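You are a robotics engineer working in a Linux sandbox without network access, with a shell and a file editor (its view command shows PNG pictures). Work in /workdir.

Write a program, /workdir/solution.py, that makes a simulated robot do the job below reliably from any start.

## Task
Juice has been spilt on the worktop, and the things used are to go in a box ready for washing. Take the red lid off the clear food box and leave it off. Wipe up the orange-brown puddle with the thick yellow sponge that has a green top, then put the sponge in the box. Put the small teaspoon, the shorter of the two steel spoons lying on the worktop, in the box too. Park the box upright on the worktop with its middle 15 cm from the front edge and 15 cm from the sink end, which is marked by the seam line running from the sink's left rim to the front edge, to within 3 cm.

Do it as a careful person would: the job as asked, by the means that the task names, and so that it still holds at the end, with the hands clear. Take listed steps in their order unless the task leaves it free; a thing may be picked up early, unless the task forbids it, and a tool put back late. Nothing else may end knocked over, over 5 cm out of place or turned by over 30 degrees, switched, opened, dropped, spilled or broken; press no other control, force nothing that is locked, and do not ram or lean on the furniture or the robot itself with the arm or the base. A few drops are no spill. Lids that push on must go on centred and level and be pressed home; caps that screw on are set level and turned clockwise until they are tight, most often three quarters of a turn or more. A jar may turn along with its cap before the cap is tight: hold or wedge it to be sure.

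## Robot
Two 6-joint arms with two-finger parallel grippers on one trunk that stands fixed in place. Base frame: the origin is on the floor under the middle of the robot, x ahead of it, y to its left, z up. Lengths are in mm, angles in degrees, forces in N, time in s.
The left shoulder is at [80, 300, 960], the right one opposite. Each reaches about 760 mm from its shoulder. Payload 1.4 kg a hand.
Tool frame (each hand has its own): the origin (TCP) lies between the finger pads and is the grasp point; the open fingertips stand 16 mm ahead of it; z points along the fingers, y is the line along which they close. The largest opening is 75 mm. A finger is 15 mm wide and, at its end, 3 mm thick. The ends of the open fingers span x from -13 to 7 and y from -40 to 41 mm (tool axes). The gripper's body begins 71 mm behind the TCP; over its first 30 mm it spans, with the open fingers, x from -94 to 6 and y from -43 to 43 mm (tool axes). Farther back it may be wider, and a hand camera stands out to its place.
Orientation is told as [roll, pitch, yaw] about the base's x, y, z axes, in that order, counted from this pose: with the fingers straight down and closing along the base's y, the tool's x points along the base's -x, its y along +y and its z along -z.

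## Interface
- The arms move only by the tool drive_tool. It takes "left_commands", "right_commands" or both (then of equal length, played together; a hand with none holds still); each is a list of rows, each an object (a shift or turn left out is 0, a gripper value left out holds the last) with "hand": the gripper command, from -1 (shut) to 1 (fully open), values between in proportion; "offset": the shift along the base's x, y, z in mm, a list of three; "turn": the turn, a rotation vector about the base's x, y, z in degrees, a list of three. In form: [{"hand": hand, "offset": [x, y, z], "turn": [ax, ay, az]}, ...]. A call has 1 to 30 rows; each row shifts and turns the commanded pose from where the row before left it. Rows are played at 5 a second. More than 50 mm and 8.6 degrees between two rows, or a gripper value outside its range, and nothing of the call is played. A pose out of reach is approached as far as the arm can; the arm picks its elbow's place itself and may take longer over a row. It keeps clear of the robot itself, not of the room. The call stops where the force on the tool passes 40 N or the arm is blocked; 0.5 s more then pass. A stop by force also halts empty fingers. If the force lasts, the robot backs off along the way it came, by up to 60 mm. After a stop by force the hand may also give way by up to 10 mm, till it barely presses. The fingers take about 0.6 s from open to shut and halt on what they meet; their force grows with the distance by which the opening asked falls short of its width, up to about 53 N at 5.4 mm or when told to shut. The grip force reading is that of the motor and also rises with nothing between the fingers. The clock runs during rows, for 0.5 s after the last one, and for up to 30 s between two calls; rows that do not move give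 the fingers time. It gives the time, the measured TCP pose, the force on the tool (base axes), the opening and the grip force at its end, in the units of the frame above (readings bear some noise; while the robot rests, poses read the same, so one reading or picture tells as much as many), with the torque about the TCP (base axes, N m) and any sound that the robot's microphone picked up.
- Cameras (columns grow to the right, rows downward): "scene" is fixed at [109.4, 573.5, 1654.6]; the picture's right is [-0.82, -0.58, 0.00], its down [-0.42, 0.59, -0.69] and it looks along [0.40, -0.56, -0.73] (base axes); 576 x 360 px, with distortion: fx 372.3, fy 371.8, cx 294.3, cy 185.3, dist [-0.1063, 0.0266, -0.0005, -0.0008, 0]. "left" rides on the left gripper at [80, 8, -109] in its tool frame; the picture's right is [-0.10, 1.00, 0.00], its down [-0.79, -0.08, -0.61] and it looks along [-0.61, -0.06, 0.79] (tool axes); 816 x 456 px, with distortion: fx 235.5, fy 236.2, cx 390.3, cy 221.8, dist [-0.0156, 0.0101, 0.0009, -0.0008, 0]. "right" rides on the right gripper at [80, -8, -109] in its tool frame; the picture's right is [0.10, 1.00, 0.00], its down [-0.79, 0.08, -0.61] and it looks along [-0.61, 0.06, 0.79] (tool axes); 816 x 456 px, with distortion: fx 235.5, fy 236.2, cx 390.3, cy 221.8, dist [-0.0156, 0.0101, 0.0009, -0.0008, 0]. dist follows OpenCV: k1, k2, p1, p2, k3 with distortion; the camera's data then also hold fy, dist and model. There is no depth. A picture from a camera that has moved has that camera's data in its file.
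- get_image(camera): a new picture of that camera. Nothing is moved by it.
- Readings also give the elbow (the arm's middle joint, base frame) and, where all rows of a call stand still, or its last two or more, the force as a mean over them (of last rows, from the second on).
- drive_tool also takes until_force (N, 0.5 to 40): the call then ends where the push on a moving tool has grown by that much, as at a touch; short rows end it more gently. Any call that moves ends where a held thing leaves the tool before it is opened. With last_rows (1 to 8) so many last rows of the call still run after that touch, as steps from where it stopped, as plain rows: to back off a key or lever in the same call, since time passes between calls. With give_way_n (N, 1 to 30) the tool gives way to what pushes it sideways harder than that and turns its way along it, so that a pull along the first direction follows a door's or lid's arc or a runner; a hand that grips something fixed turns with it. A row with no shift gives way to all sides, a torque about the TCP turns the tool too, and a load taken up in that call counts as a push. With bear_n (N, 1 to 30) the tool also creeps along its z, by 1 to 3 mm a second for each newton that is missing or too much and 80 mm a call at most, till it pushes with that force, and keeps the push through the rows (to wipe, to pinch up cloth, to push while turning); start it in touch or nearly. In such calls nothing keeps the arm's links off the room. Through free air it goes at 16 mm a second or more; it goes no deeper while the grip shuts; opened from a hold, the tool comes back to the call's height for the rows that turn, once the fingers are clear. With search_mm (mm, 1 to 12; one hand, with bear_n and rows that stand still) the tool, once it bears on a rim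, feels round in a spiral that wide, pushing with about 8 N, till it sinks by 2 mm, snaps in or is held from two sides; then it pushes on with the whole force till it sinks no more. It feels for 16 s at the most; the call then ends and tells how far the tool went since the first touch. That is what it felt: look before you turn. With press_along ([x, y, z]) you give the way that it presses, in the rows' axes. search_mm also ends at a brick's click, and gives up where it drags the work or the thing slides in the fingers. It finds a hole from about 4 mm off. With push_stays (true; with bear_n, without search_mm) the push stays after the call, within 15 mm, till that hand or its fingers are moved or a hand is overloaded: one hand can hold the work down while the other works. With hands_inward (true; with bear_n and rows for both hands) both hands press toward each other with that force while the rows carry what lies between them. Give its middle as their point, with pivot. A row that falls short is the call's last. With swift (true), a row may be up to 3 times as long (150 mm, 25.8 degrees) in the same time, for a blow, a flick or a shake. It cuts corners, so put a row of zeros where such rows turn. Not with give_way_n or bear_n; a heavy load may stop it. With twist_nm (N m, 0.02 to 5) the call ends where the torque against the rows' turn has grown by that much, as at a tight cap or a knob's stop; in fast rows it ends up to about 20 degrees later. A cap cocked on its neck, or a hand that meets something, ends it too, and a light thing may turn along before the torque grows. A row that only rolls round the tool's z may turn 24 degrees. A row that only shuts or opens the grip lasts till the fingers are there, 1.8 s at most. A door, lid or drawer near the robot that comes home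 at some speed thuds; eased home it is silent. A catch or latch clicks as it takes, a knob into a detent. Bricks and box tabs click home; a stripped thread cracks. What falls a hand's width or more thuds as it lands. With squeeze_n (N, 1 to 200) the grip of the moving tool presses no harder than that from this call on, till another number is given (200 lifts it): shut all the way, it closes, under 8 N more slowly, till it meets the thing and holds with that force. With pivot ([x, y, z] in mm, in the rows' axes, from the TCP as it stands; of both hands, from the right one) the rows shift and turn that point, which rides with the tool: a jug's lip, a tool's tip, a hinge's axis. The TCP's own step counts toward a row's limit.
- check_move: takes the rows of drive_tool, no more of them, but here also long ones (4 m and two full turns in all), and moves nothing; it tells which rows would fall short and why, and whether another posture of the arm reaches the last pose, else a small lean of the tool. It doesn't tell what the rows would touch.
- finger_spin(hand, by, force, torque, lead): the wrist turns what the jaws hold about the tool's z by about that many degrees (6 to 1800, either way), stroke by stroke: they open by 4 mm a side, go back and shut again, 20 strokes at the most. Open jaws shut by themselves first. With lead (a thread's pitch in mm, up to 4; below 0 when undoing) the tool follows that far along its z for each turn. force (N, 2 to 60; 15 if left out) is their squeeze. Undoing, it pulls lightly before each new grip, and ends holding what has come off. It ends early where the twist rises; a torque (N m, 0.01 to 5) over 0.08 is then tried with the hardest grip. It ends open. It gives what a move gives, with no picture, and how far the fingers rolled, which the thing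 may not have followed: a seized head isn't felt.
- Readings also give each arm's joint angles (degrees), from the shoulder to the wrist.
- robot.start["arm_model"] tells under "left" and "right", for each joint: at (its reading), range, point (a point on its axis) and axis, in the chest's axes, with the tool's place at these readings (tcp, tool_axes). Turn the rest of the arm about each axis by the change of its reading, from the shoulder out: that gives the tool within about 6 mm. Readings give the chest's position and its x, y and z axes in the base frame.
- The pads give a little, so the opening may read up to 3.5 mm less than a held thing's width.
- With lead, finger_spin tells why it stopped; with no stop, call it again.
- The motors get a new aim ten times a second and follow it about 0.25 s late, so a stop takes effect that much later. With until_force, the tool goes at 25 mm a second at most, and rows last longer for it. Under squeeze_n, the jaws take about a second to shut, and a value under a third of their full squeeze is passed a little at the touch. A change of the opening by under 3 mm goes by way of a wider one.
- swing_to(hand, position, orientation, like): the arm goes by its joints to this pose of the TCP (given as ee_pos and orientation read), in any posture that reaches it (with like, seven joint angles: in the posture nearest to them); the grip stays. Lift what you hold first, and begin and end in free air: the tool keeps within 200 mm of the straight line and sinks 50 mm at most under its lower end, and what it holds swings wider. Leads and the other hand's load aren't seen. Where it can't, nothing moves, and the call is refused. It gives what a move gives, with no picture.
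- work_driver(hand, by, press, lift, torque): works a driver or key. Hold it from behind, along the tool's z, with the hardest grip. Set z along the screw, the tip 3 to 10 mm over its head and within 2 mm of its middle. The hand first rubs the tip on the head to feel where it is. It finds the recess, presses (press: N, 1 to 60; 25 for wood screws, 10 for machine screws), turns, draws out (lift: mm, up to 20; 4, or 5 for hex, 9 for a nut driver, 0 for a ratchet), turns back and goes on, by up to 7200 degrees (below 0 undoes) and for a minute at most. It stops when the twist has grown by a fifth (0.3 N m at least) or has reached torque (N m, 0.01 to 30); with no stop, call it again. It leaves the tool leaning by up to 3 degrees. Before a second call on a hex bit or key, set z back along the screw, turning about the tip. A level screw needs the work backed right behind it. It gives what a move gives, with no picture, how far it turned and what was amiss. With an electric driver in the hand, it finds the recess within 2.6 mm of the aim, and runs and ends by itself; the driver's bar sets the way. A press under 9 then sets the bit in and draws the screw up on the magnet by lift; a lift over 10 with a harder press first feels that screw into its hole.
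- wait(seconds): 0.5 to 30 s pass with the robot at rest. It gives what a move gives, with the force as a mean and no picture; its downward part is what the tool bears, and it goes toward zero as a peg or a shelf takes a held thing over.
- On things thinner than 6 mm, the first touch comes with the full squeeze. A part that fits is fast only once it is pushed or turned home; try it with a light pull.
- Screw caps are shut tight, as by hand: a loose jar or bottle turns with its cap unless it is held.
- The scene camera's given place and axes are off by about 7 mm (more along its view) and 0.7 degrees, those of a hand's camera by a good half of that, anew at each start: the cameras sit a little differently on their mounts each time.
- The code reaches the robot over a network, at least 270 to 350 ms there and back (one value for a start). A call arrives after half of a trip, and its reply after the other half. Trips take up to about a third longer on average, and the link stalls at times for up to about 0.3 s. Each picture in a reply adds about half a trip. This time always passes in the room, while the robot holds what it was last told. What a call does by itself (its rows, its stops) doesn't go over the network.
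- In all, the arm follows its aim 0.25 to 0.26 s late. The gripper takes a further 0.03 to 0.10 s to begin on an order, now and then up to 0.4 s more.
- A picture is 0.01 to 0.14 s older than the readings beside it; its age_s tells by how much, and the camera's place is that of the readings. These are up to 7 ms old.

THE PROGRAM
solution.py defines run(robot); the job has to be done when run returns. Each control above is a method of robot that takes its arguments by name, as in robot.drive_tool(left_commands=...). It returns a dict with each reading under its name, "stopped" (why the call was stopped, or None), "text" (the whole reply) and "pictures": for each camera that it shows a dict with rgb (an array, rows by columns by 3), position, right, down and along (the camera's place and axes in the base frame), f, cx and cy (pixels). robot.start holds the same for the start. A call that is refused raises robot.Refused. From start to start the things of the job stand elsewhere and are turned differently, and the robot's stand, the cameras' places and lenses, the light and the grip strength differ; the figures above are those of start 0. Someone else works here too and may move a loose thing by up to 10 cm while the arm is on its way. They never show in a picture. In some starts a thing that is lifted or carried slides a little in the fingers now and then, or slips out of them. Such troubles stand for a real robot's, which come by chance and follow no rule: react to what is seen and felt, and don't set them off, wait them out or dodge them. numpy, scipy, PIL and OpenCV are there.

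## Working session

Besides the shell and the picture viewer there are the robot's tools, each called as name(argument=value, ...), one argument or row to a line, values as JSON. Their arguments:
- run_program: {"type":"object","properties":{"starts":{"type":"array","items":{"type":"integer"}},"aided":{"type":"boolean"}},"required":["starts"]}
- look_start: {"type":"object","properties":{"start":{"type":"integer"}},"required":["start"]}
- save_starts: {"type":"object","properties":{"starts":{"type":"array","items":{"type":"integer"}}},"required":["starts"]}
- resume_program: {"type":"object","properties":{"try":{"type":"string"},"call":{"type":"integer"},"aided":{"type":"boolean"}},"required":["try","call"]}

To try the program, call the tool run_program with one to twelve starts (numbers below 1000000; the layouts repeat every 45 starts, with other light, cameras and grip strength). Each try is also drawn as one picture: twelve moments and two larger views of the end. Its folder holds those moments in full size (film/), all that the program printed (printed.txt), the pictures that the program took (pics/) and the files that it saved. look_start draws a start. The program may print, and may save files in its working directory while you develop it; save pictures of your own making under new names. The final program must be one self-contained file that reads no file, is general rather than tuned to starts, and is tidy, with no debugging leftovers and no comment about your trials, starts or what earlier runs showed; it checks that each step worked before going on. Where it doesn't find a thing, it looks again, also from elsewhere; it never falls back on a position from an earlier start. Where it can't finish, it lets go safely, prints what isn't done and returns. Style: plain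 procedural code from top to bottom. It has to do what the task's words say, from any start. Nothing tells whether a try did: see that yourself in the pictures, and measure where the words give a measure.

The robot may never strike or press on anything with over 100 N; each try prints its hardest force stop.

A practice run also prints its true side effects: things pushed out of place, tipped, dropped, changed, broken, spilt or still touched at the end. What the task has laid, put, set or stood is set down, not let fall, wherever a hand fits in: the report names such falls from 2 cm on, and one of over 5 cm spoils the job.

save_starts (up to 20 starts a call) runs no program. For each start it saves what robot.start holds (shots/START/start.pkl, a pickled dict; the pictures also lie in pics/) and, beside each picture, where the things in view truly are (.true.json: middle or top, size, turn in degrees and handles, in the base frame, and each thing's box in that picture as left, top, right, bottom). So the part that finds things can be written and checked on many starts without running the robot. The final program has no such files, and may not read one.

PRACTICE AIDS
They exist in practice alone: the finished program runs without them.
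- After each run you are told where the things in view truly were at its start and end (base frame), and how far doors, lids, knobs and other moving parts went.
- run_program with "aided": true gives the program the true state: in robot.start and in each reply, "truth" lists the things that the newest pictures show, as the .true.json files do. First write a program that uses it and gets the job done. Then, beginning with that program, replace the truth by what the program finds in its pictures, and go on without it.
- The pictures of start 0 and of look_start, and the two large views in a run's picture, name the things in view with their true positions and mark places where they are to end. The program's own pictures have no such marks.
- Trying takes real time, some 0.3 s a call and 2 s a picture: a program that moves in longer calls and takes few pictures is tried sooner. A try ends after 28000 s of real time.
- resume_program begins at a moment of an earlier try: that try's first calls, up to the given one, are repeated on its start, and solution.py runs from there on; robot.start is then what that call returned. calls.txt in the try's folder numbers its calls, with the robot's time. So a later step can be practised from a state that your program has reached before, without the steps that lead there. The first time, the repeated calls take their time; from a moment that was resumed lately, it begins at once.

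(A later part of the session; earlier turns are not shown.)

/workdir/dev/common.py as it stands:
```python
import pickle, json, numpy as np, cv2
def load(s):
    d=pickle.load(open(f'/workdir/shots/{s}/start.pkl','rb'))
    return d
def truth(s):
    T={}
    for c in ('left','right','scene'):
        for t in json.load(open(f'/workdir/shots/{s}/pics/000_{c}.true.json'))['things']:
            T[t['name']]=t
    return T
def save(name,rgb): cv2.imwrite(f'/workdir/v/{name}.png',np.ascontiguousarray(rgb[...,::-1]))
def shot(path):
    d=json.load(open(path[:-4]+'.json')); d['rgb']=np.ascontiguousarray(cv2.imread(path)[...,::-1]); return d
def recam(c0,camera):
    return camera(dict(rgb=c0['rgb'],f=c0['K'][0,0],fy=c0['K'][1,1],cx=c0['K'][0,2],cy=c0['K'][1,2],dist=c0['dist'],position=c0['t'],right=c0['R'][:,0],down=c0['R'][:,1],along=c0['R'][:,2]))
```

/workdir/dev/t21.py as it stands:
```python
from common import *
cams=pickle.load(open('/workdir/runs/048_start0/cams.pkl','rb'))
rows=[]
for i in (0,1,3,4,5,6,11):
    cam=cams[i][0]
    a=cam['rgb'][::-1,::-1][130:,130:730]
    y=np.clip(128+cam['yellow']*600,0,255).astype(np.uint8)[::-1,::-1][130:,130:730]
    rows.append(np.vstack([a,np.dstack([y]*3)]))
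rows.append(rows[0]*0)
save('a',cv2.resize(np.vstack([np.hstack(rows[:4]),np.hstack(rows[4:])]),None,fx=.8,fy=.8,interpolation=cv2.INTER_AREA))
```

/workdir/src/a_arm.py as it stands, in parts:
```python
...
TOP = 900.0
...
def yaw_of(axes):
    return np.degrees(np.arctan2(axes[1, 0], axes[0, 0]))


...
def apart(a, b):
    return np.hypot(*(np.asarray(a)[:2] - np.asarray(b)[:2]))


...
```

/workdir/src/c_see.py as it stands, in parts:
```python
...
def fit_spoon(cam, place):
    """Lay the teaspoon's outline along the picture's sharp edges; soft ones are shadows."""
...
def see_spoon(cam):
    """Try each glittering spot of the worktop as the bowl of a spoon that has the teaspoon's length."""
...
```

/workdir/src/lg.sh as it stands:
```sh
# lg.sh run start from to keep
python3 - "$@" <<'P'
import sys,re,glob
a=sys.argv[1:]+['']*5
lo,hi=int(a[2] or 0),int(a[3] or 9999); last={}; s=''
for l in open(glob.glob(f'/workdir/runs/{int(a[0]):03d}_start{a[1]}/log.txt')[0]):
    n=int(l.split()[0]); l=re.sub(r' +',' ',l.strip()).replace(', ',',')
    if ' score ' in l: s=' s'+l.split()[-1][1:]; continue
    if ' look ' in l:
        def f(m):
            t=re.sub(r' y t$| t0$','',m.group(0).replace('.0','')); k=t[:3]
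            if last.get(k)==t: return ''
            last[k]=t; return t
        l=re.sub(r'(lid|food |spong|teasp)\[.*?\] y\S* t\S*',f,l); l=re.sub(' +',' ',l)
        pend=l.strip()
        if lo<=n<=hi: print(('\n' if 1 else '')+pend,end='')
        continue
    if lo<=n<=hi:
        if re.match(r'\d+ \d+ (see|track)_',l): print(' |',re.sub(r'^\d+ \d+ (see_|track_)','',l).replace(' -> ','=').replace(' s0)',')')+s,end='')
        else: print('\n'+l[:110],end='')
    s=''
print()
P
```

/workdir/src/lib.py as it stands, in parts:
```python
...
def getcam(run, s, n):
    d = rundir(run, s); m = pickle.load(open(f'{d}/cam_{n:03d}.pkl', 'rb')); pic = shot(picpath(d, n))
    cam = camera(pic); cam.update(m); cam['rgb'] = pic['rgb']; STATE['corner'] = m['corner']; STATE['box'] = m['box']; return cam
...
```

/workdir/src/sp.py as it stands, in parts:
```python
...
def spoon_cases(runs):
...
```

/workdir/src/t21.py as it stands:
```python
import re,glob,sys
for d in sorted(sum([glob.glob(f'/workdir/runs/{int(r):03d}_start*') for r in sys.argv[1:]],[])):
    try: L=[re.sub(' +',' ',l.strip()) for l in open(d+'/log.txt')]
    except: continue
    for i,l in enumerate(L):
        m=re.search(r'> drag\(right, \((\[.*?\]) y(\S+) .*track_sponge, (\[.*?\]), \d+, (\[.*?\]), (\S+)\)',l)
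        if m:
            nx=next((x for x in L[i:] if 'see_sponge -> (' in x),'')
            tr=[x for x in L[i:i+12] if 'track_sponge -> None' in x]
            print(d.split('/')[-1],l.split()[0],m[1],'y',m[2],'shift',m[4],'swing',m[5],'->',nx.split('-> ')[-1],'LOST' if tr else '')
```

View /workdir/v/a.png

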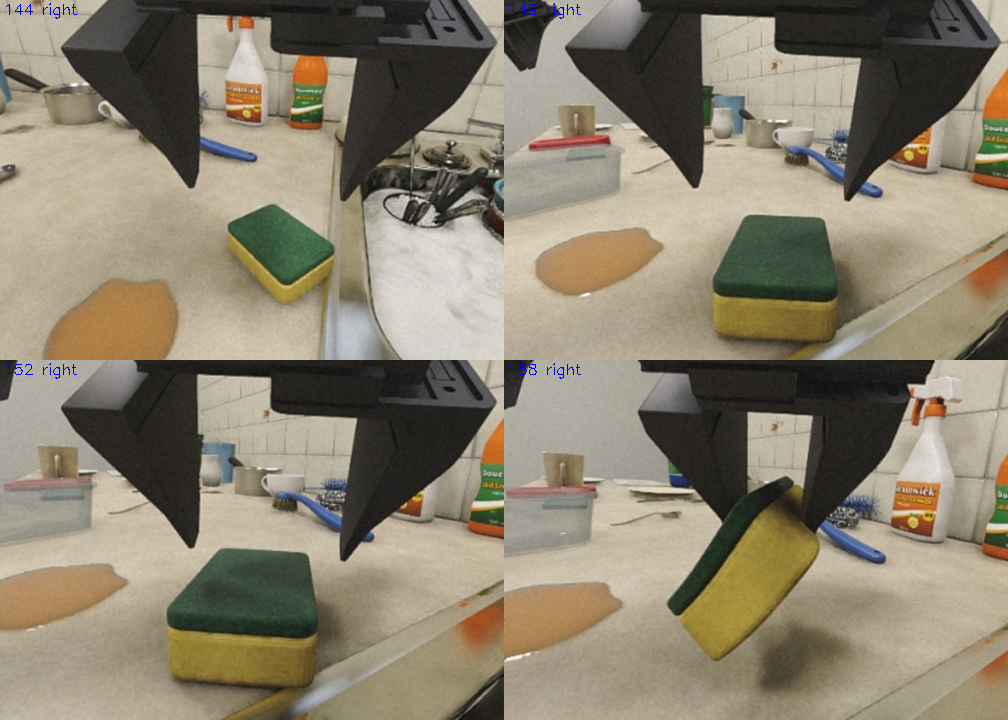

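```bash
cd /workdir/src; python3 sh.py 65 26 198,203,210,214,221,226,256,261,268 3 0.62; grep -E "^(20[0-9]|21[0-7]) " ../runs/065_start26/joints.txt | sed -E 's/ read \[[^]]*\]//' | cut -c1-170; python3 t21.py 64 65 | tail -30
```

```text
9
201 right rows 4 aim [ 6.6 46.2 57.4 27.9  4.9 86.3] q [ 6.8 46.8 56.6 27.9  4.3 86.6] p [690, -169, 984] F [-11, -1, -2]
202 right rows 1 aim [ 6.6 45.  58.4 27.3  4.9 86.3] q [ 6.7 46.7 56.9 27.9  4.7 86.5] p [688, -168, 983] F [12, 2, 2]
204 right rows 4 aim [ 6.7 46.5 63.3 24.2  4.7 85.6] q [ 6.7 46.6 62.1 23.3  4.9 86. ] p [686, -168, 960] F [1, 0, 3]
205 right rows 8 aim [ 14.7  28.5  91.7  18.8 -21.9 113.7] q [ 14.6  28.6  91.2  15.1 -21.3 114.5] p [622, -178, 963] F [7, 1, 2]
206 right rows 4 aim [ 14.7  26.5  86.   21.6 -21.7 114.1] q [ 14.6  27.5  86.6  21.4 -21.6 114.3] p [621, -179, 988] F [0, 0, -2]
207 right rows 2 aim [ 14.7  26.5  86.   21.6 -21.7 114.1] q [ 14.5  26.8  86.4  21.  -21.4 114.2] p [623, -179, 997] F [3, 1, 0]
208 right rows 1 aim [ 14.8  22.8  88.2  17.7 -22.2 113.6] q [ 14.6  23.9  87.6  18.6 -21.8 113.9] p [622, -179, 1025] F [6, 3, 0]
209 right rows 17 aim [15.2 29.1 54.6 62.6 -1.1  2.4] q [15.  29.  53.6 63.4 -1.   2.8] p [525, -176, 1058] F [-10, -3, -6]
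211 right rows 13 aim [ 5.9 16.  93.6 20.1  3.8 88.1] q [ 5.9 16.7 93.6 19.8  3.9 87.9] p [578, -191, 1030] F [6, 1, 1]
213 right rows 4 aim [ 8.6 28.6 85.1 18.2 -3.8 95. ] q [ 8.3 27.8 86.2 17.5 -3.  94.8] p [624, -182, 991] F [-5, -1, 0]
215 right rows 6 aim [ 8.9 30.5 91.5 13.5 -4.1 94.1] q [ 8.7 29.3 90.3 12.6 -3.7 94.6] p [623, -180, 961] F [0, 0, 3]
216 right rows 9 aim [ 18.4  18.5 104.5  21.1 -29.9 116. ] q [ 18.   18.  103.4  17.5 -29.7 116.3] p [563, -187, 969] F [5, 0, 1]
217 right rows 5 aim [ 18.2  15.7  97.9  24.3 -29.9 116. ] q [ 17.9  16.6  98.1  23.8 -29.7 116.1] p [565, -187, 1000] F [-2, -1, -3]
064_start18 142 [700, -140, 920] y -12 shift [-96, -24, 0] swing 25.61 -> ([649, -141, 943] y166 s71) 
064_start18 164 [689, -120, 921] y 17 shift [-91, -26, 0] swing -0.65 -> ([606, -142, 921] y18 s0) 
065_start26 198 [669, -139, 937] y 98 shift [-67, -18, 0] swing -30.00 -> ([614, -156, 939] y-85 s7) 
065_start26 210 [614, -156, 939] y 95 shift [-62, -16, 0] swing -30.00 -> ([591, -159, 937] y-83 s7) 
065_start26 221 [591, -159, 937] y 97 shift [-62, -17, 0] swing -30.00 -> ([569, -150, 929] y105 s0) 
065_start26 233 [569, -150, 929] y 105 shift [-62, -18, 0] swing -30.00 -> ([523, -154, 930] y-78 s0) 
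065_start26 245 [523, -154, 930] y 102 shift [-62, -20, 0] swing -30.00 -> ([489, -153, 928] y100 s0) 
065_start26 256 [489, -153, 928] y 100 shift [-61, -21, 0] swing -30.00 -> ([462, -146, 928] y-70 s0) 
065_start26 268 [462, -146, 928] y 110 shift [-61, -23, 0] swing -30.00 -> ([416, -153, 928] y107 s0) 
065_start26 280 [416, -153, 928] y 107 shift [-60, -25, 0] swing -30.00 ->  
065_start34 206 [645, -196, 913] y 93 shift [-64, -11, 0] swing -30.00 -> ([598, -208, 913] y61 s0) 
065_start34 219 [598, -208, 913] y 61 shift [-56, -10, 0] swing -30.00 -> ([556, -220, 917] y33 s0) 
065_start37 131 [642, -165, 919] y 90 shift [-62, -14, 0] swing -30.00 -> ([596, -179, 919] y56 s0) 
065_start38 149 [661, -207, 920] y -68 shift [-63, -10, 0] swing 30.00 -> ([621, -210, 921] y141 s0) 
065_start38 162 [621, -210, 921] y -39 shift [-54, -9, 0] swing 30.00 -> ([622, -206, 920] y147 s0) 
065_start44 132 [639, -190, 930] y 82 shift [-62, -12, 0] swing -30.00 -> ([592, -208, 927] y53 s0) 
```

View /workdir/v/a.png

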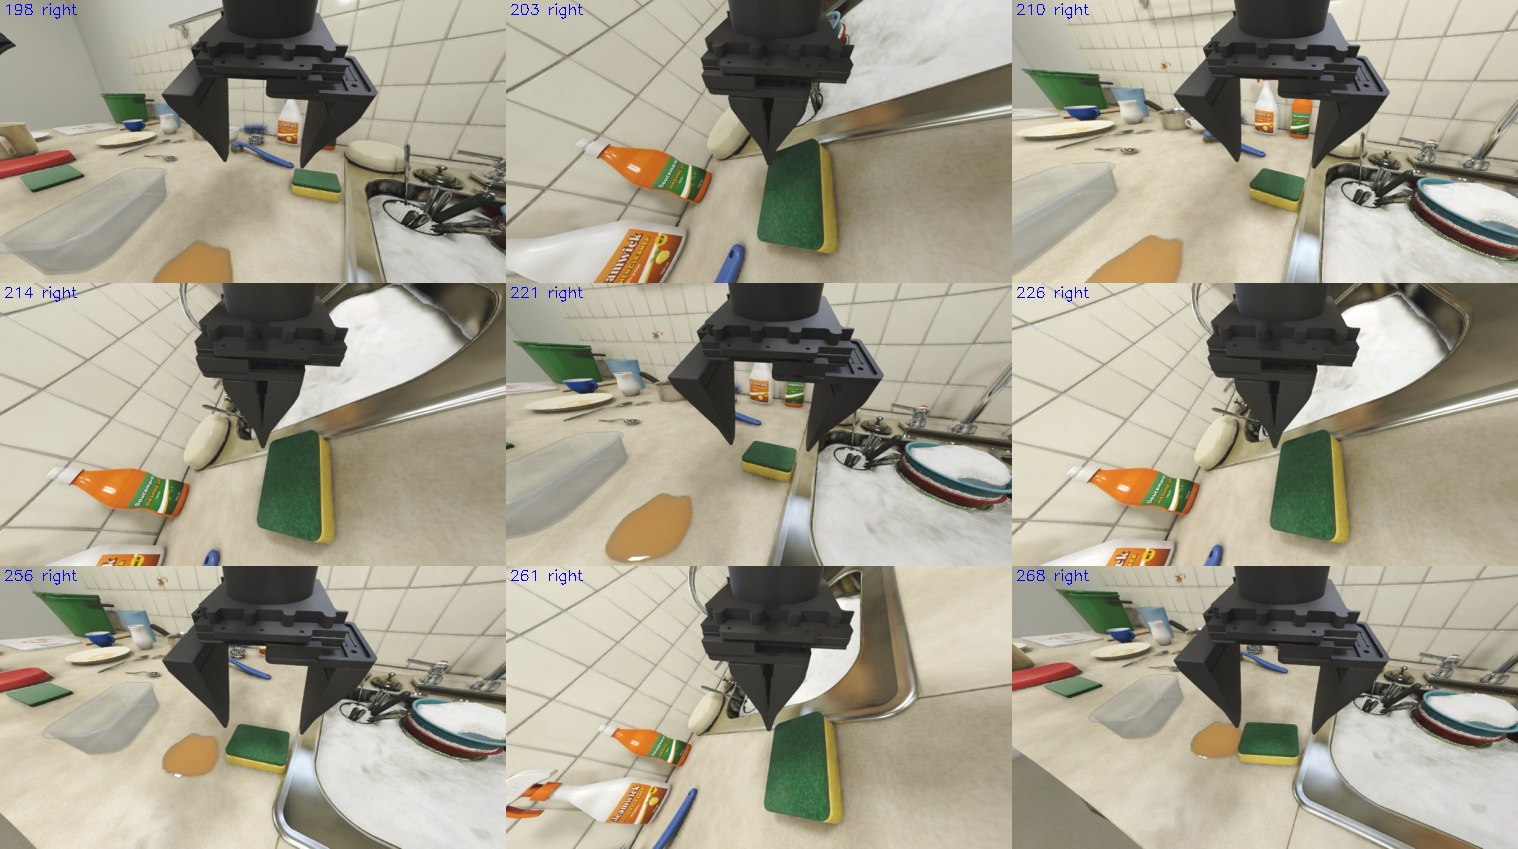

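```bash
cd /workdir/src; sh lg.sh 65 38 225 400 | cut -c1-200 | head -40; python3 sh.py 65 38 230-248 2 0.9
```

```text
225 349 look right [381,0,1054] food [443,57,930] y20 spong[445,57,920] | box=([440,53,932] y20) s.51
226 349 look right [381,0,1054] | load=[5696,0]
227 355 > load_spoon()
227 355 > take_spoon([577,217,900])
228 356 grip left 75 -> 74.9 f0.1 at [392,408,1093]
230 358 look left [500,229,1054] | box=([447,57,929] y18) s.21 | spoon=([627,171,906] y-16) s.49 | spoon=([627,171,906] y-16)
230 358 spoon_hold -> ([-5,0,18] y-180 s43)
233 362 look left [587,182,986] | spoon=([640,167,897] y-15) s.44
236 365 look left [630,171,944] teasp[668,120,907] y-20 t13 | spoon=None s.20
237 368 grip left 75 -> 74.9 f0.1 at [630,172,945]
240 371 look left [519,198,1075] | box=([446,57,934] y21) s.24 | spoon=None
242 373 look left [444,309,1126] | box=([443,63,935] y18) s.30 | spoon=None s.26
243 373 look scene | box=([434,56,930] y17) s.24 | spoon=([653,113,899] y-19) s.61 | spoon=([653,113,899] y-19)
244 373 look right [398,-373,1086] | box=None s.08 | spoon=None
246 378 look left [351,76,1137] | box=([443,56,937] y20) s.43 | spoon=None s0.65
248 381 look left [464,141,1056] | box=([442,59,935] y20) s.51 | spoon=None s.20
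250 384 look left [533,172,1085] | box=([447,55,934] y21) s.18 | spoon=None s0.40
252 386 look left [541,245,1068] | box=([448,56,926] y20) s.19 | spoon=None s.15
254 388 look left [461,95,1090] | box=([441,56,937] y21) s.23 | spoon=None
258 392 swinging 3
258 392 look left [479,241,1077] | box=([443,62,934] y20) s.27 | spoon=None
260 395 look left [430,73,1093] | box=([444,55,935] y22) s.43 | spoon=None
260 395 > let_go()
9
```

View /workdir/v/a.png

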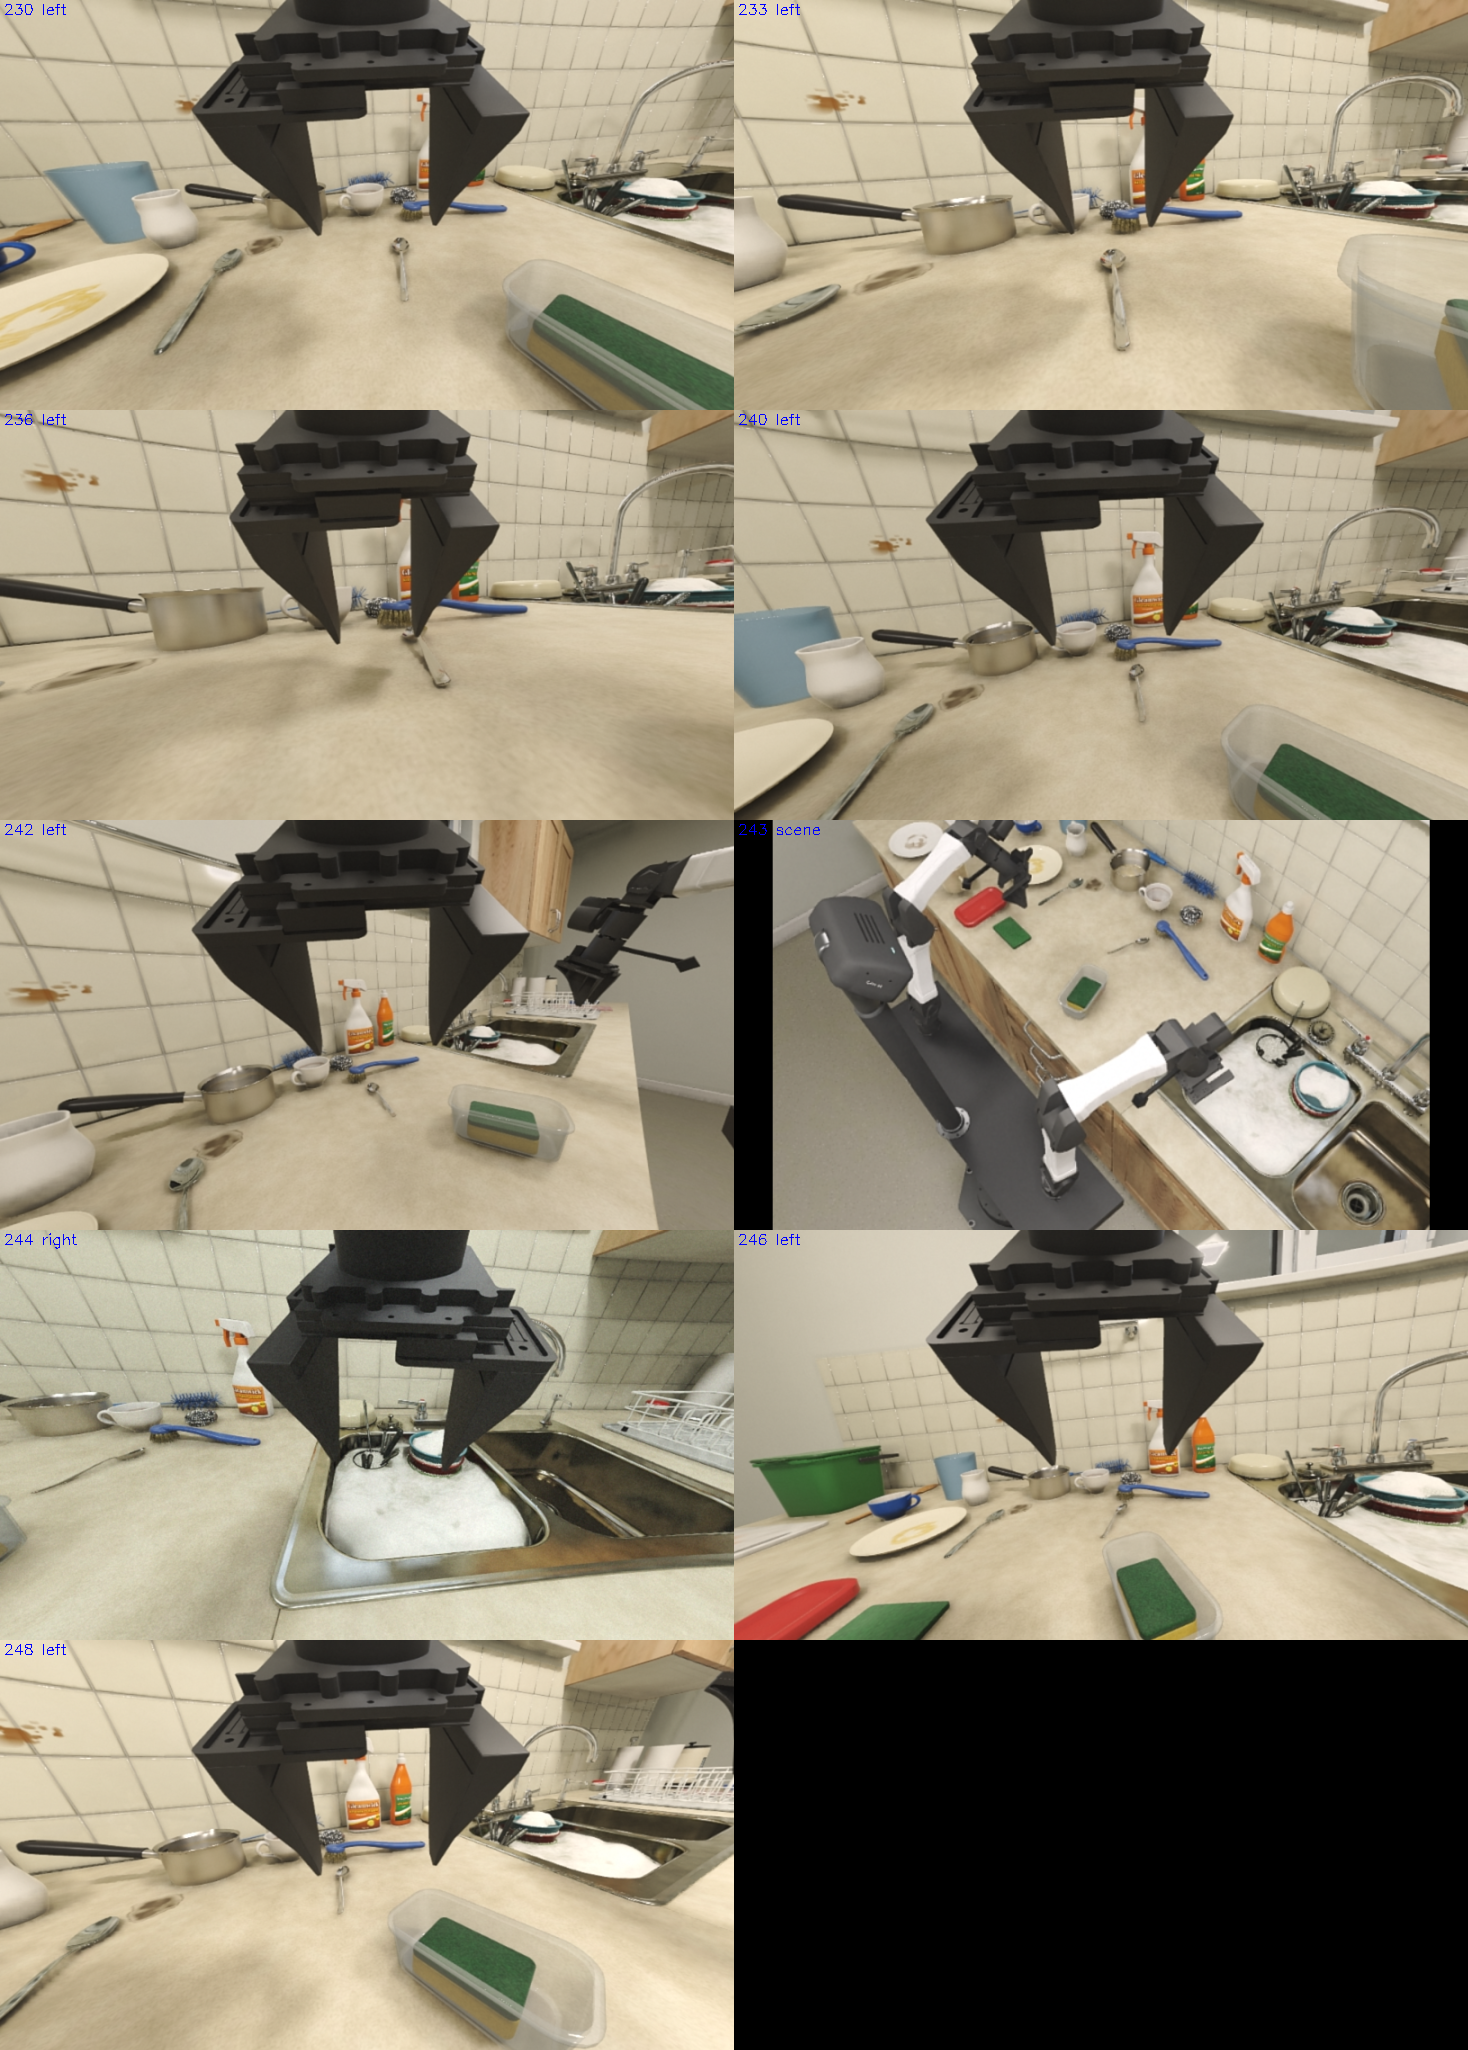

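```bash
cd /workdir/src; cat lib.py sp.py t22.py | head -60; ls ../dev | head -30; ls ../shots | wc -l; grep -l see_spoon t*.py
```

```text
import pickle, json, glob, sys, time
for _f in 'a_arm b_pic c_see d_job'.split(): exec(compile(open(f'/workdir/src/{_f}.py').read(), _f + '.py', 'exec'))
exec(open('/workdir/dev/common.py').read())
np.set_printoptions(precision=1, suppress=True, linewidth=200)
for _s in (*BASE, 'scene'): STATE['twist'][_s] = np.eye(3)
def rundir(run, s): return sorted(glob.glob(f'/workdir/runs/{int(run):03d}_start{s}'))[-1]
def picpath(d, n):
    cams = sorted(glob.glob(f'{d}/cam_*.pkl')); pics = [p for p in sorted(glob.glob(f'{d}/pics/*.png')) if '/000_' not in p]
    m = pickle.load(open(f'{d}/cam_{n:03d}.pkl', 'rb'))
    if 'pic' in m: return pics[m['pic'] - 1 + len(pics) - pickle.load(open(cams[-1], 'rb'))['pic']]
    return pics[len(pics) - len(cams) + cams.index(f'{d}/cam_{n:03d}.pkl')]
def getcam(run, s, n):
    d = rundir(run, s); m = pickle.load(open(f'{d}/cam_{n:03d}.pkl', 'rb')); pic = shot(picpath(d, n))
    cam = camera(pic); cam.update(m); cam['rgb'] = pic['rgb']; STATE['corner'] = m['corner']; STATE['box'] = m['box']; return cam
def draw(im, cam, pts, colour=(255, 0, 255), k=1):
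    for p in project(cam, pts): cv2.circle(im, tuple(int(round(x * k)) for x in p), 1, colour, -1)
exec(open('lib.py').read())
def spoon_cases(runs):
    out=[]
    for r in runs:
        for d in sorted(glob.glob(f'/workdir/runs/{r:03d}_start*')):
            s=int(d.split('start')[-1]); on=False
            for l in open(d+'/log.txt'):
                m=re.match(r'\s*(\d+).*(see|track)_spoon -> (None|\(\[(.*?)\] y(\S+))',l)
                if m: out.append((r,s,int(m[1]),m[2],None if m[3]=='None' else (np.array(eval(m[4]),float),turn(UP,float(m[5])))))
    return out
def crop(cam,c,k=3,w=110,h=80,marks=()):
    u,v=project(cam,c)[0]; im=cv2.resize(cam['rgb'],None,fx=k,fy=k,interpolation=cv2.INTER_CUBIC)
    for pts,col in marks:
        for p in project(cam,pts): cv2.circle(im,tuple(int(round((x+.5)*k-.5)) for x in p),1,col,-1)
    return cv2.getRectSubPix(im,(2*w*k,2*h*k),(float(np.clip(u,0,800)*k),float(np.clip(v,0,450)*k)))[::-1,::-1].copy()
def sheet(ims,cols):
    while len(ims)%cols: ims.append(ims[0]*0)
    save('a',np.vstack([np.hstack(ims[i:i+cols]) for i in range(0,len(ims),cols)]))
exec(open('sp.py').read())
# t22.py run start:call,... : overlay logged estimates
def logged(r,s,n):
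    out=[]
    for l in open(rundir(r,s)+'/log.txt'):
        m=re.match(r'\s*(\d+).*(?:see|track)_(\w+) -> \(\[(.*?)\] y(\S+)',l)
        if m and int(m[1])==n: out.append((m[2],np.array(eval(m[3]),float),turn(UP,float(m[4]))))
    return out
ims=[]; sc=float(sys.argv[3])
for item in sys.argv[1].split(','):
    r,s,n=map(int,item.split(':')); cam=getcam(r,s,n); im=cam['rgb'].copy()
    for k,c,a in logged(r,s,n):
        pts={'box':np.vstack([rim(162,90,30,27)[0],rim(138,70,18,-28)[0]]),'sponge':SPONGE,'spoon':spoon_outline()[::2]}.get(k,LID)
        draw(im,cam,pts@a.T+c)
    im=cv2.resize(im[::-1,::-1],None,fx=sc,fy=sc,interpolation=cv2.INTER_AREA).copy(); cv2.putText(im,item,(3,14),0,.5,(255,0,0),1); ims.append(im)
sheet(ims,int(sys.argv[2]))
common.py
dbg.py
e.py
f1.py
geo.py
kin.py
l1.py
lib0.py
m1.py
m2.py
m3.py
mk.sh
s1.py
sheet.py
t1.py
t10.py
t11.py
t12.py
t13.py
t14.py
t15.py
t16.py
t17.py
t18.py
t19.py
t2.py
t20.py
t21.py
t22.py
t23.py
45
t1.py
t16.py
```

```bash
cd /workdir/src; cat > t31.py <<'E'
exec(open('sp.py').read())
# t31.py run:start:call,... : spoon candidates
_sa=spoon_at
def spoon_at(cam,detail,bowl):
    r=_sa(cam,detail,bowl); C.append((bowl,r)); return r
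for item in sys.argv[1].split(','):
    r,s,n=map(int,item.split(':')); cam=getcam(r,s,n); C=[]; f=see_spoon(cam); T=cam['truth'].get('teaspoon')
    print(item,'cam',cam['t'].round(),'true',T and T['centre'],'->',f and f[0].round())
    for b,(sc,pl,L) in sorted(C,key=lambda c:-c[1][0])[:4]: print('    bowl',b.round(),'score %.2f'%sc,pl[0].round(),'yaw %.0f len %.0f'%(yaw_of(pl[1]),L))
E
python3 t31.py 65:38:240,65:38:242,65:38:246,65:38:248,65:38:250,65:38:252,65:34:295,65:32:191,65:39:254,65:43:227
```

```text
65:38:240 cam [ 395.  230. 1112.] true [668.0, 120.0, 907.0] -> None
    bowl [727.  99. 908.] score 0.76 [699. 111. 900.] yaw -20 len 195
    bowl [731. 437. 908.] score 0.60 [647. 446. 900.] yaw -4 len 236
    bowl [749. 407. 908.] score 0.17 [711. 425. 900.] yaw -24 len 175
    bowl [625. 439. 908.] score -0.03 [663. 443. 900.] yaw -170 len 235
65:38:242 cam [ 343.  392. 1155.] true [668.0, 120.0, 907.0] -> None
    bowl [729.  95. 908.] score 0.60 [697. 110. 900.] yaw -22 len 197
    bowl [805. 347. 908.] score 0.26 [839. 300. 900.] yaw 130 len 144
    bowl [747. 419. 908.] score -0.02 [679. 440. 900.] yaw -14 len 248
    bowl [645. 135. 908.] score -0.18 [718.  87. 900.] yaw 144 len 199
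65:38:246 cam [ 218.   61. 1155.] true [668.0, 120.0, 907.0] -> None
    bowl [633. 133. 908.] score 0.42 [709. 106. 900.] yaw 162 len 224
    bowl [605. 445. 908.] score 0.26 [672. 459. 900.] yaw -166 len 238
    bowl [805.  73. 908.] score 0.03 [779.  84. 900.] yaw -20 len 178
    bowl [445. 343. 908.] score -0.65 [463. 391. 900.] yaw -108 len 129
65:38:248 cam [ 350.  192. 1106.] true [668.0, 120.0, 907.0] -> None
    bowl [723.  99. 908.] score 0.76 [699. 110. 900.] yaw -16 len 194
    bowl [655. 127. 908.] score 0.69 [718. 102. 900.] yaw 160 len 251
    bowl [727. 437. 908.] score 0.49 [643. 443. 900.] yaw -2 len 236
    bowl [705. 433. 908.] score 0.35 [631. 434. 900.] yaw 2 len 256
65:38:250 cam [ 406.  209. 1104.] true [668.0, 120.0, 907.0] -> None
    bowl [727. 101. 908.] score 0.84 [699. 111. 900.] yaw -16 len 196
    bowl [805.  73. 908.] score 0.00 [745.  93. 900.] yaw -22 len 262
    bowl [805. 341. 908.] score -0.29 [770. 364. 900.] yaw -34 len 121
    bowl [743. 395. 908.] score -0.31 [776. 394. 900.] yaw -176 len 125
65:38:252 cam [ 415.  266. 1105.] true [668.0, 120.0, 907.0] -> None
    bowl [725.  99. 908.] score 0.64 [703. 112. 900.] yaw -22 len 195
    bowl [737. 435. 908.] score 0.52 [662. 443. 900.] yaw -4 len 252
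    bowl [603. 439. 908.] score 0.50 [653. 444. 900.] yaw -172 len 259
    bowl [645. 133. 908.] score 0.30 [715. 112. 900.] yaw 166 len 235
65:34:295 cam [ 409.  287. 1107.] true [575.0, 310.0, 907.0] -> None
    bowl [622. 275. 908.] score 0.93 [560. 330. 900.] yaw -42 len 223
    bowl [594. 443. 908.] score 0.82 [681. 449. 900.] yaw -174 len 223
    bowl [752. 437. 908.] score 0.56 [704. 442. 900.] yaw -10 len 180
    bowl [644. 443. 908.] score 0.23 [696. 436. 900.] yaw 176 len 254
65:32:191 cam [ 378.  222. 1110.] true [419.0, 133.0, 907.0] -> None
    bowl [730. 375. 908.] score 0.47 [677. 388. 900.] yaw -10 len 187
    bowl [612. 385. 908.] score 0.32 [662. 390. 900.] yaw -178 len 210
    bowl [468. 149. 908.] score -0.19 [462. 241. 900.] yaw -88 len 219
    bowl [802. 285. 908.] score -0.39 [764. 310. 900.] yaw -34 len 109
65:39:254 cam [ 386.  288. 1111.] true [494.0, 244.0, 907.0] -> None
    bowl [652. 493. 908.] score 0.88 [729. 499. 900.] yaw -178 len 229
    bowl [814. 463. 908.] score 0.15 [791. 471. 900.] yaw -28 len 191
65:43:227 cam [ 381.  252. 1110.] true [464.0, 201.0, 907.0] -> None
    bowl [591. 437. 908.] score 0.76 [665. 445. 900.] yaw -176 len 218
    bowl [735. 435. 908.] score 0.56 [675. 440. 900.] yaw -8 len 205
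    bowl [749. 409. 908.] score 0.17 [720. 422. 900.] yaw -26 len 148
    bowl [807. 341. 908.] score -0.04 [779. 318. 900.] yaw 40 len 99
```

```bash
cd /workdir/src; cat > t32.py <<'E'
exec(open('sp.py').read())
_sa=spoon_at; _so=spoon_outline
def spoon_at(cam,detail,bowl):
    r=_sa(cam,detail,bowl); C.append((bowl,r)); return r
rows=[]
cases=[c for c in spoon_cases(list(map(int,sys.argv[1:]))) if c[3]=='see']
for r,s,n,k,res in cases:
    cam=getcam(r,s,n); C=[]
    if cam['box'] is None: continue
    spoon_outline=_so; _ts=track_spoon; track_spoon=lambda cam,p:p; f=see_spoon(cam); track_spoon=_ts; T=cam['truth'].get('teaspoon')
    for b,(sc,pl,L) in C:
        if sc<0.45: continue
        seed=(np.r_[b[:2],TOP]-47*pl[1][:,0],pl[1])
        spoon_outline=_so; s1,p1=fit_spoon(cam,seed)
        spoon_outline=lambda:_so()*1.3; s2,p2=fit_spoon(cam,(np.r_[b[:2],TOP]-61*pl[1][:,0],pl[1])); spoon_outline=_so
        good=T is not None and apart(p1[0],T['centre'])<35
        rows.append((r,s,n,cam['name'],good,sc,L,s1,s2,p1[0][0],p1[0][1]))
        print('%d:%d:%d %s %s sc %.2f len %.0f tea %.2f long %.2f at %.0f %.0f'%rows[-1],flush=True)
E
(python3 t32.py 65 > /tmp/o1.txt &  python3 t32.py 64 55 > /tmp/o2.txt; wait); cat /tmp/o1.txt /tmp/o2.txt | sort -k3,3 -k9,9n | awk '{print $1,$2,$3,$5,$7,$9,$11,$13,$14}' | column -c 200
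```

```text
bash: column: command not found
```

```bash
cat /tmp/o1.txt /tmp/o2.txt | awk '{print $3,$9,$11,$5,$7,$1,$13,$14}' | sort -k1,1 -k2,2n | awk '$1=="True" || $2>0.27' | paste - - | cut -c1-150; cat /tmp/o1.txt /tmp/o2.txt | grep -c False
```

```text
False 0.28 0.21 0.49 139 55:21:208 678 94	False 0.29 0.24 0.61 212 64:21:233 658 389
False 0.29 0.26 0.75 214 55:17:196 804 404	False 0.30 0.23 0.86 221 65:39:256 688 490
False 0.30 0.29 0.58 235 55:21:208 702 385	False 0.31 0.31 0.76 217 55:22:193 690 397
False 0.32 0.34 0.69 207 55:19:204 719 448	False 0.32 0.34 0.72 158 55:17:196 699 214
False 0.33 0.24 0.57 202 64:21:220 690 390	False 0.33 0.28 0.89 215 55:17:218 753 398
False 0.33 0.29 0.85 210 64:21:220 690 390	False 0.33 0.33 0.87 209 65:37:198 708 385
False 0.33 0.40 0.66 207 65:34:297 682 446	False 0.34 0.28 0.51 215 65:37:198 743 392
False 0.34 0.28 0.84 210 55:21:198 661 387	False 0.34 0.35 0.90 220 65:37:215 761 390
False 0.35 0.29 0.83 213 64:18:231 648 382	False 0.35 0.30 0.76 223 55:25:216 672 388
False 0.35 0.30 0.88 216 55:29:179 683 451	False 0.35 0.31 0.79 218 55:27:181 650 384
False 0.35 0.31 0.80 205 55:21:234 651 386	False 0.36 0.29 0.80 214 55:23:189 658 434
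False 0.36 0.34 0.77 223 55:22:184 687 397	False 0.36 0.40 0.74 202 55:21:208 754 392
False 0.36 0.48 0.60 240 55:30:179 681 496	False 0.37 0.32 0.54 233 65:34:286 641 435
False 0.37 0.35 0.49 259 65:38:243 419 -150	False 0.37 0.35 0.50 250 64:18:233 701 391
False 0.37 0.35 0.75 183 64:21:233 679 384	False 0.38 0.32 0.81 221 55:19:202 652 428
False 0.38 0.33 0.48 222 55:25:241 722 394	False 0.38 0.33 0.87 219 65:40:184 657 432
False 0.38 0.38 0.65 196 55:17:186 729 379	False 0.38 0.43 0.53 212 55:22:193 731 395
False 0.39 0.48 0.84 205 55:30:179 655 500	False 0.40 0.37 0.85 229 65:33:185 690 453
False 0.40 0.45 0.53 204 55:27:181 718 391	False 0.41 0.34 0.85 216 55:25:241 656 387
False 0.41 0.35 0.87 212 55:21:221 689 384	False 0.41 0.35 0.87 219 55:23:176 675 441
False 0.41 0.36 0.73 180 55:21:198 674 384	False 0.41 0.44 0.48 188 55:26:212 655 488
False 0.41 0.44 0.76 195 55:29:179 716 444	False 0.41 0.45 0.82 200 55:25:216 733 394
False 0.41 0.45 0.86 195 55:25:229 727 394	False 0.42 0.32 0.64 219 55:26:212 608 485
False 0.42 0.37 0.73 219 65:42:177 613 485	False 0.42 0.44 0.58 252 65:43:229 663 441
False 0.42 0.48 0.78 208 65:34:286 662 445	False 0.43 0.27 0.96 130 55:21:246 547 130
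False 0.43 0.31 0.76 218 65:43:227 614 435	False 0.43 0.35 0.90 214 65:38:258 611 440
False 0.43 0.39 0.85 227 65:33:198 690 446	False 0.43 0.48 0.56 205 65:43:227 671 446
False 0.44 0.34 0.76 220 65:36:284 618 483	False 0.44 0.39 0.88 229 65:39:254 673 490
False 0.44 0.50 0.56 180 65:34:295 676 445	False 0.45 0.42 0.82 180 55:21:234 687 389
False 0.45 0.45 0.82 187 64:18:231 686 389	False 0.45 0.47 0.47 187 65:32:191 651 385
False 0.45 0.48 0.78 195 55:25:241 690 387	False 0.46 0.37 0.85 158 55:21:208 680 89
False 0.46 0.55 0.51 207 65:42:177 660 486	False 0.47 0.35 0.83 220 65:34:286 617 437
False 0.47 0.45 0.73 207 65:40:184 688 437	False 0.47 0.46 0.80 178 55:21:221 679 385
False 0.47 0.55 0.52 191 65:36:284 665 489	False 0.48 0.42 0.68 232 55:30:177 638 500
False 0.48 0.45 0.82 223 65:34:295 613 439	False 0.49 0.37 0.73 225 65:38:230 623 440
False 0.49 0.50 0.79 196 55:22:184 691 386	False 0.50 0.44 0.49 236 65:38:248 674 442
False 0.50 0.56 0.52 252 65:38:252 668 447	False 0.51 0.48 0.60 236 65:38:240 674 440
False 0.52 0.41 0.50 259 65:38:252 628 435	True 0.20 0.16 0.58 118 55:17:208 638 246
True 0.27 0.27 0.69 251 65:38:248 694 113	True 0.32 0.24 0.48 130 65:42:177 640 266
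True 0.38 0.24 0.53 133 55:17:206 657 223	True 0.39 0.33 0.73 151 55:17:218 668 221
True 0.41 0.26 0.68 187 55:19:202 576 284	True 0.43 0.35 0.60 197 65:38:242 683 114
True 0.44 0.32 0.93 223 65:34:295 588 308	True 0.44 0.34 0.90 141 55:26:212 617 338
True 0.45 0.33 0.83 153 55:25:216 696 135	True 0.46 0.27 0.82 154 55:25:229 673 128
True 0.46 0.28 0.68 178 65:38:258 669 120	True 0.46 0.28 0.80 145 55:17:186 657 223
True 0.46 0.37 0.76 194 65:38:248 679 116	True 0.47 0.31 0.76 195 65:38:240 666 122
True 0.48 0.34 0.64 195 65:38:252 667 123	True 0.48 0.34 0.92 142 64:18:233 553 214
True 0.48 0.36 0.72 143 65:37:198 761 170	True 0.49 0.32 0.90 147 55:27:181 587 179
True 0.49 0.34 0.93 141 55:19:204 568 284	True 0.49 0.35 0.87 193 65:38:260 663 119
True 0.49 0.36 0.84 196 65:38:250 668 123	True 0.49 0.37 0.56 224 55:30:177 532 283
True 0.49 0.41 0.84 158 65:38:230 627 171	True 0.50 0.42 0.88 148 65:39:256 496 244
True 0.51 0.38 0.82 156 65:34:286 653 267	True 0.51 0.39 0.91 143 65:37:215 618 195
True 0.52 0.31 0.85 225 64:18:231 557 214	True 0.52 0.31 0.96 132 64:21:233 585 182
True 0.52 0.32 0.87 132 55:21:198 645 176	True 0.53 0.31 0.88 194 65:38:254 674 117
True 0.53 0.34 0.98 139 55:17:208 651 222	True 0.53 0.36 0.95 136 55:21:221 647 114
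True 0.54 0.32 0.81 128 64:21:220 644 177	True 0.55 0.41 0.78 151 65:33:198 607 195
True 0.57 0.46 0.81 156 65:33:185 695 201	True 0.58 0.35 0.87 144 65:42:177 634 276
True 0.58 0.41 0.84 155 55:23:176 719 273	True 0.59 0.33 0.88 141 65:40:184 548 245
True 0.60 0.34 0.97 136 55:21:234 586 123	True 0.61 0.36 0.77 145 55:22:184 540 204
True 0.61 0.44 0.86 151 65:34:297 579 312	True 0.61 0.46 0.73 139 65:38:243 653 112
True 0.63 0.38 0.96 144 65:36:284 557 249	True 0.63 0.40 0.88 142 65:32:193 420 134
True 0.64 0.39 0.87 149 55:25:241 602 142	True 0.64 0.41 0.98 144 55:22:193 538 206
True 0.65 0.48 0.95 153 55:30:179 527 282	True 0.66 0.41 0.95 143 55:29:181 510 265
True 0.68 0.48 0.95 143 65:43:229 467 195	True 0.69 0.44 0.96 145 55:23:189 588 272
76
```

```bash
cd /workdir/src; cat > t33.py <<'E'
exec(open('sp.py').read())
_sa=spoon_at
def spoon_at(cam,detail,bowl):
    r=_sa(cam,detail,bowl); C.append((bowl,r)); return r
track_spoon=lambda cam,p:p
cases=[c for c in spoon_cases(list(map(int,sys.argv[1:]))) if c[3]=='see']
for r,s,n,k,res in cases:
    cam=getcam(r,s,n); C=[]
    if cam['box'] is None: continue
    f=see_spoon(cam); T=cam['truth'].get('teaspoon')
    for b,(sc,pl,L) in C:
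        if sc<0.55: continue
        d=pl[1][:,0]; off=(b-pl[0])@d
        good=T is not None and apart(b-47*d,T['centre'])<35 
        print(good,'%.0f %.0f len %.0f sc %.2f %d:%d:%d'%(L/2+off,L/2-off,L,sc,r,s,n),flush=True)
E
(python3 t33.py 65 > /tmp/o1.txt &  python3 t33.py 64 55 > /tmp/o2.txt; wait); cat /tmp/o1.txt /tmp/o2.txt | sort -k1,1 -k2,2n | awk '$1=="True" || $2<165' | paste - - - 
```

```text
False 107 23 len 130 sc 0.96 55:21:246	False 119 32 len 151 sc 0.73 55:17:218	False 119 39 len 158 sc 0.72 55:17:196
False 129 49 len 178 sc 0.80 55:21:221	False 129 51 len 180 sc 0.82 55:21:234	False 129 53 len 183 sc 0.75 64:21:233
False 130 50 len 180 sc 0.73 55:21:198	False 130 65 len 196 sc 0.65 55:17:186	False 131 57 len 187 sc 0.82 64:18:231
False 137 59 len 195 sc 0.86 55:25:229	False 137 59 len 196 sc 0.79 55:22:184	False 137 70 len 207 sc 0.73 65:40:184
False 138 41 len 180 sc 0.56 65:34:295	False 138 56 len 195 sc 0.76 55:29:179	False 139 61 len 200 sc 0.82 55:25:216
False 141 55 len 195 sc 0.78 55:25:241	False 143 59 len 202 sc 0.74 55:21:208	False 145 61 len 205 sc 0.84 55:30:179
False 147 55 len 202 sc 0.57 64:21:220	False 147 61 len 208 sc 0.78 65:34:286	False 157 51 len 207 sc 0.69 55:19:204
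False 163 42 len 205 sc 0.56 65:43:227	False 164 43 len 207 sc 0.66 65:34:297	True 93 25 len 118 sc 0.58 55:17:208
True 102 38 len 139 sc 0.98 55:17:208	True 104 24 len 128 sc 0.81 64:21:220	True 106 26 len 132 sc 0.87 55:21:198
True 108 24 len 132 sc 0.96 64:21:233	True 110 26 len 136 sc 0.97 55:21:234	True 110 77 len 187 sc 0.68 55:19:202
True 111 25 len 136 sc 0.95 55:21:221	True 112 29 len 141 sc 0.90 55:26:212	True 112 30 len 142 sc 0.92 64:18:233
True 112 31 len 143 sc 0.72 65:37:198	True 112 42 len 155 sc 0.84 55:23:176	True 113 31 len 144 sc 0.87 65:42:177
True 113 43 len 156 sc 0.81 65:33:185	True 113 65 len 178 sc 0.68 65:38:258	True 114 27 len 141 sc 0.93 55:19:204
True 114 30 len 143 sc 0.91 65:37:215	True 114 31 len 145 sc 0.80 55:17:186	True 114 35 len 148 sc 0.88 65:39:256
True 115 24 len 139 sc 0.73 65:38:243	True 115 26 len 141 sc 0.88 65:40:184	True 115 28 len 142 sc 0.88 65:32:193
True 115 33 len 147 sc 0.90 55:27:181	True 116 27 len 143 sc 0.95 55:29:181	True 116 27 len 143 sc 0.95 65:43:229
True 116 28 len 144 sc 0.96 65:36:284	True 116 28 len 144 sc 0.98 55:22:193	True 116 29 len 145 sc 0.96 55:23:189
True 118 28 len 145 sc 0.77 55:22:184	True 119 32 len 151 sc 0.78 65:33:198	True 119 32 len 151 sc 0.86 65:34:297
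True 120 30 len 149 sc 0.87 55:25:241	True 121 36 len 158 sc 0.84 65:38:230	True 122 36 len 158 sc 0.85 55:21:208
True 123 30 len 153 sc 0.83 55:25:216	True 123 30 len 153 sc 0.95 55:30:179	True 123 71 len 194 sc 0.76 65:38:248
True 123 72 len 195 sc 0.64 65:38:252	True 125 29 len 154 sc 0.82 55:25:229	True 125 32 len 156 sc 0.82 65:34:286
True 125 69 len 194 sc 0.88 65:38:254	True 127 67 len 193 sc 0.87 65:38:260	True 127 68 len 196 sc 0.84 65:38:250
True 128 67 len 195 sc 0.76 65:38:240	True 133 64 len 197 sc 0.60 65:38:242	True 193 58 len 251 sc 0.69 65:38:248
True 194 29 len 223 sc 0.93 65:34:295	True 194 31 len 225 sc 0.85 64:18:231	True 197 27 len 224 sc 0.56 55:30:177
```

```bash
cd /workdir/src; sed -n 8,50p ../runs/065_start26/calls.txt | cut -c1-200; ls ../runs/065_start26/pics | head -24; cat ../runs/065_start26/pics/000_left.json; cat ../dev/common.py
```

```text
8 14.5 s drive_tool
9 14.9 s get_image
10 19.0 s drive_tool
11 19.4 s get_image
12 20.9 s wait
13 21.3 s get_image
14 22.9 s wait
15 23.2 s get_image
16 24.8 s wait
17 25.1 s get_image
18 26.7 s wait
19 27.1 s get_image
20 28.6 s wait
21 30.6 s drive_tool
22 31.6 s drive_tool
23 31.9 s get_image
24 33.4 s wait
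25 33.8 s get_image
26 35.3 s wait
27 35.6 s get_image
28 37.2 s wait
29 37.6 s get_image
30 39.1 s wait
31 39.5 s get_image
32 41.0 s wait
33 42.4 s drive_tool
34 43.4 s drive_tool
35 43.8 s get_image
36 45.3 s wait
37 45.6 s get_image
38 47.1 s wait
39 47.5 s get_image
40 49.0 s wait
41 49.4 s get_image
42 50.9 s wait
43 51.2 s get_image
44 52.9 s wait
45 54.5 s drive_tool
46 55.6 s drive_tool
47 57.3 s drive_tool
48 59.8 s drive_tool
49 61.2 s drive_tool
50 62.6 s drive_tool
000_left.json
000_left.png
000_right.json
000_right.png
000_scene.json
000_scene.png
002_right.json
002_right.png
005_right.json
005_right.png
007_left.json
007_left.png
011_left.json
011_left.png
014_left.json
014_left.png
016_left.json
016_left.png
018_left.json
018_left.png
021_left.json
021_left.png
023_left.json
023_left.png
{"position": [226.3, 308.8, 1141.6], "right": [0.1064, 0.9943, 0.0066], "down": [0.7847, -0.088, 0.6136], "along": [0.6107, -0.0601, -0.7896], "f": 235.5, "cx": 390.3, "cy": 221.8, "fy": 236.2, "dist": [-0.0156, 0.0101, 0.0009, -0.0008, 0], "model": "radial", "age_s": 0.037}import pickle, json, numpy as np, cv2
def load(s):
    d=pickle.load(open(f'/workdir/shots/{s}/start.pkl','rb'))
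    return d
def truth(s):
    T={}
    for c in ('left','right','scene'):
        for t in json.load(open(f'/workdir/shots/{s}/pics/000_{c}.true.json'))['things']:
            T[t['name']]=t
    return T
def save(name,rgb): cv2.imwrite(f'/workdir/v/{name}.png',np.ascontiguousarray(rgb[...,::-1]))
def shot(path):
    d=json.load(open(path[:-4]+'.json')); d['rgb']=np.ascontiguousarray(cv2.imread(path)[...,::-1]); return d
def recam(c0,camera):
    return camera(dict(rgb=c0['rgb'],f=c0['K'][0,0],fy=c0['K'][1,1],cx=c0['K'][0,2],cy=c0['K'][1,2],dist=c0['dist'],position=c0['t'],right=c0['R'][:,0],down=c0['R'][:,1],along=c0['R'][:,2]))
```

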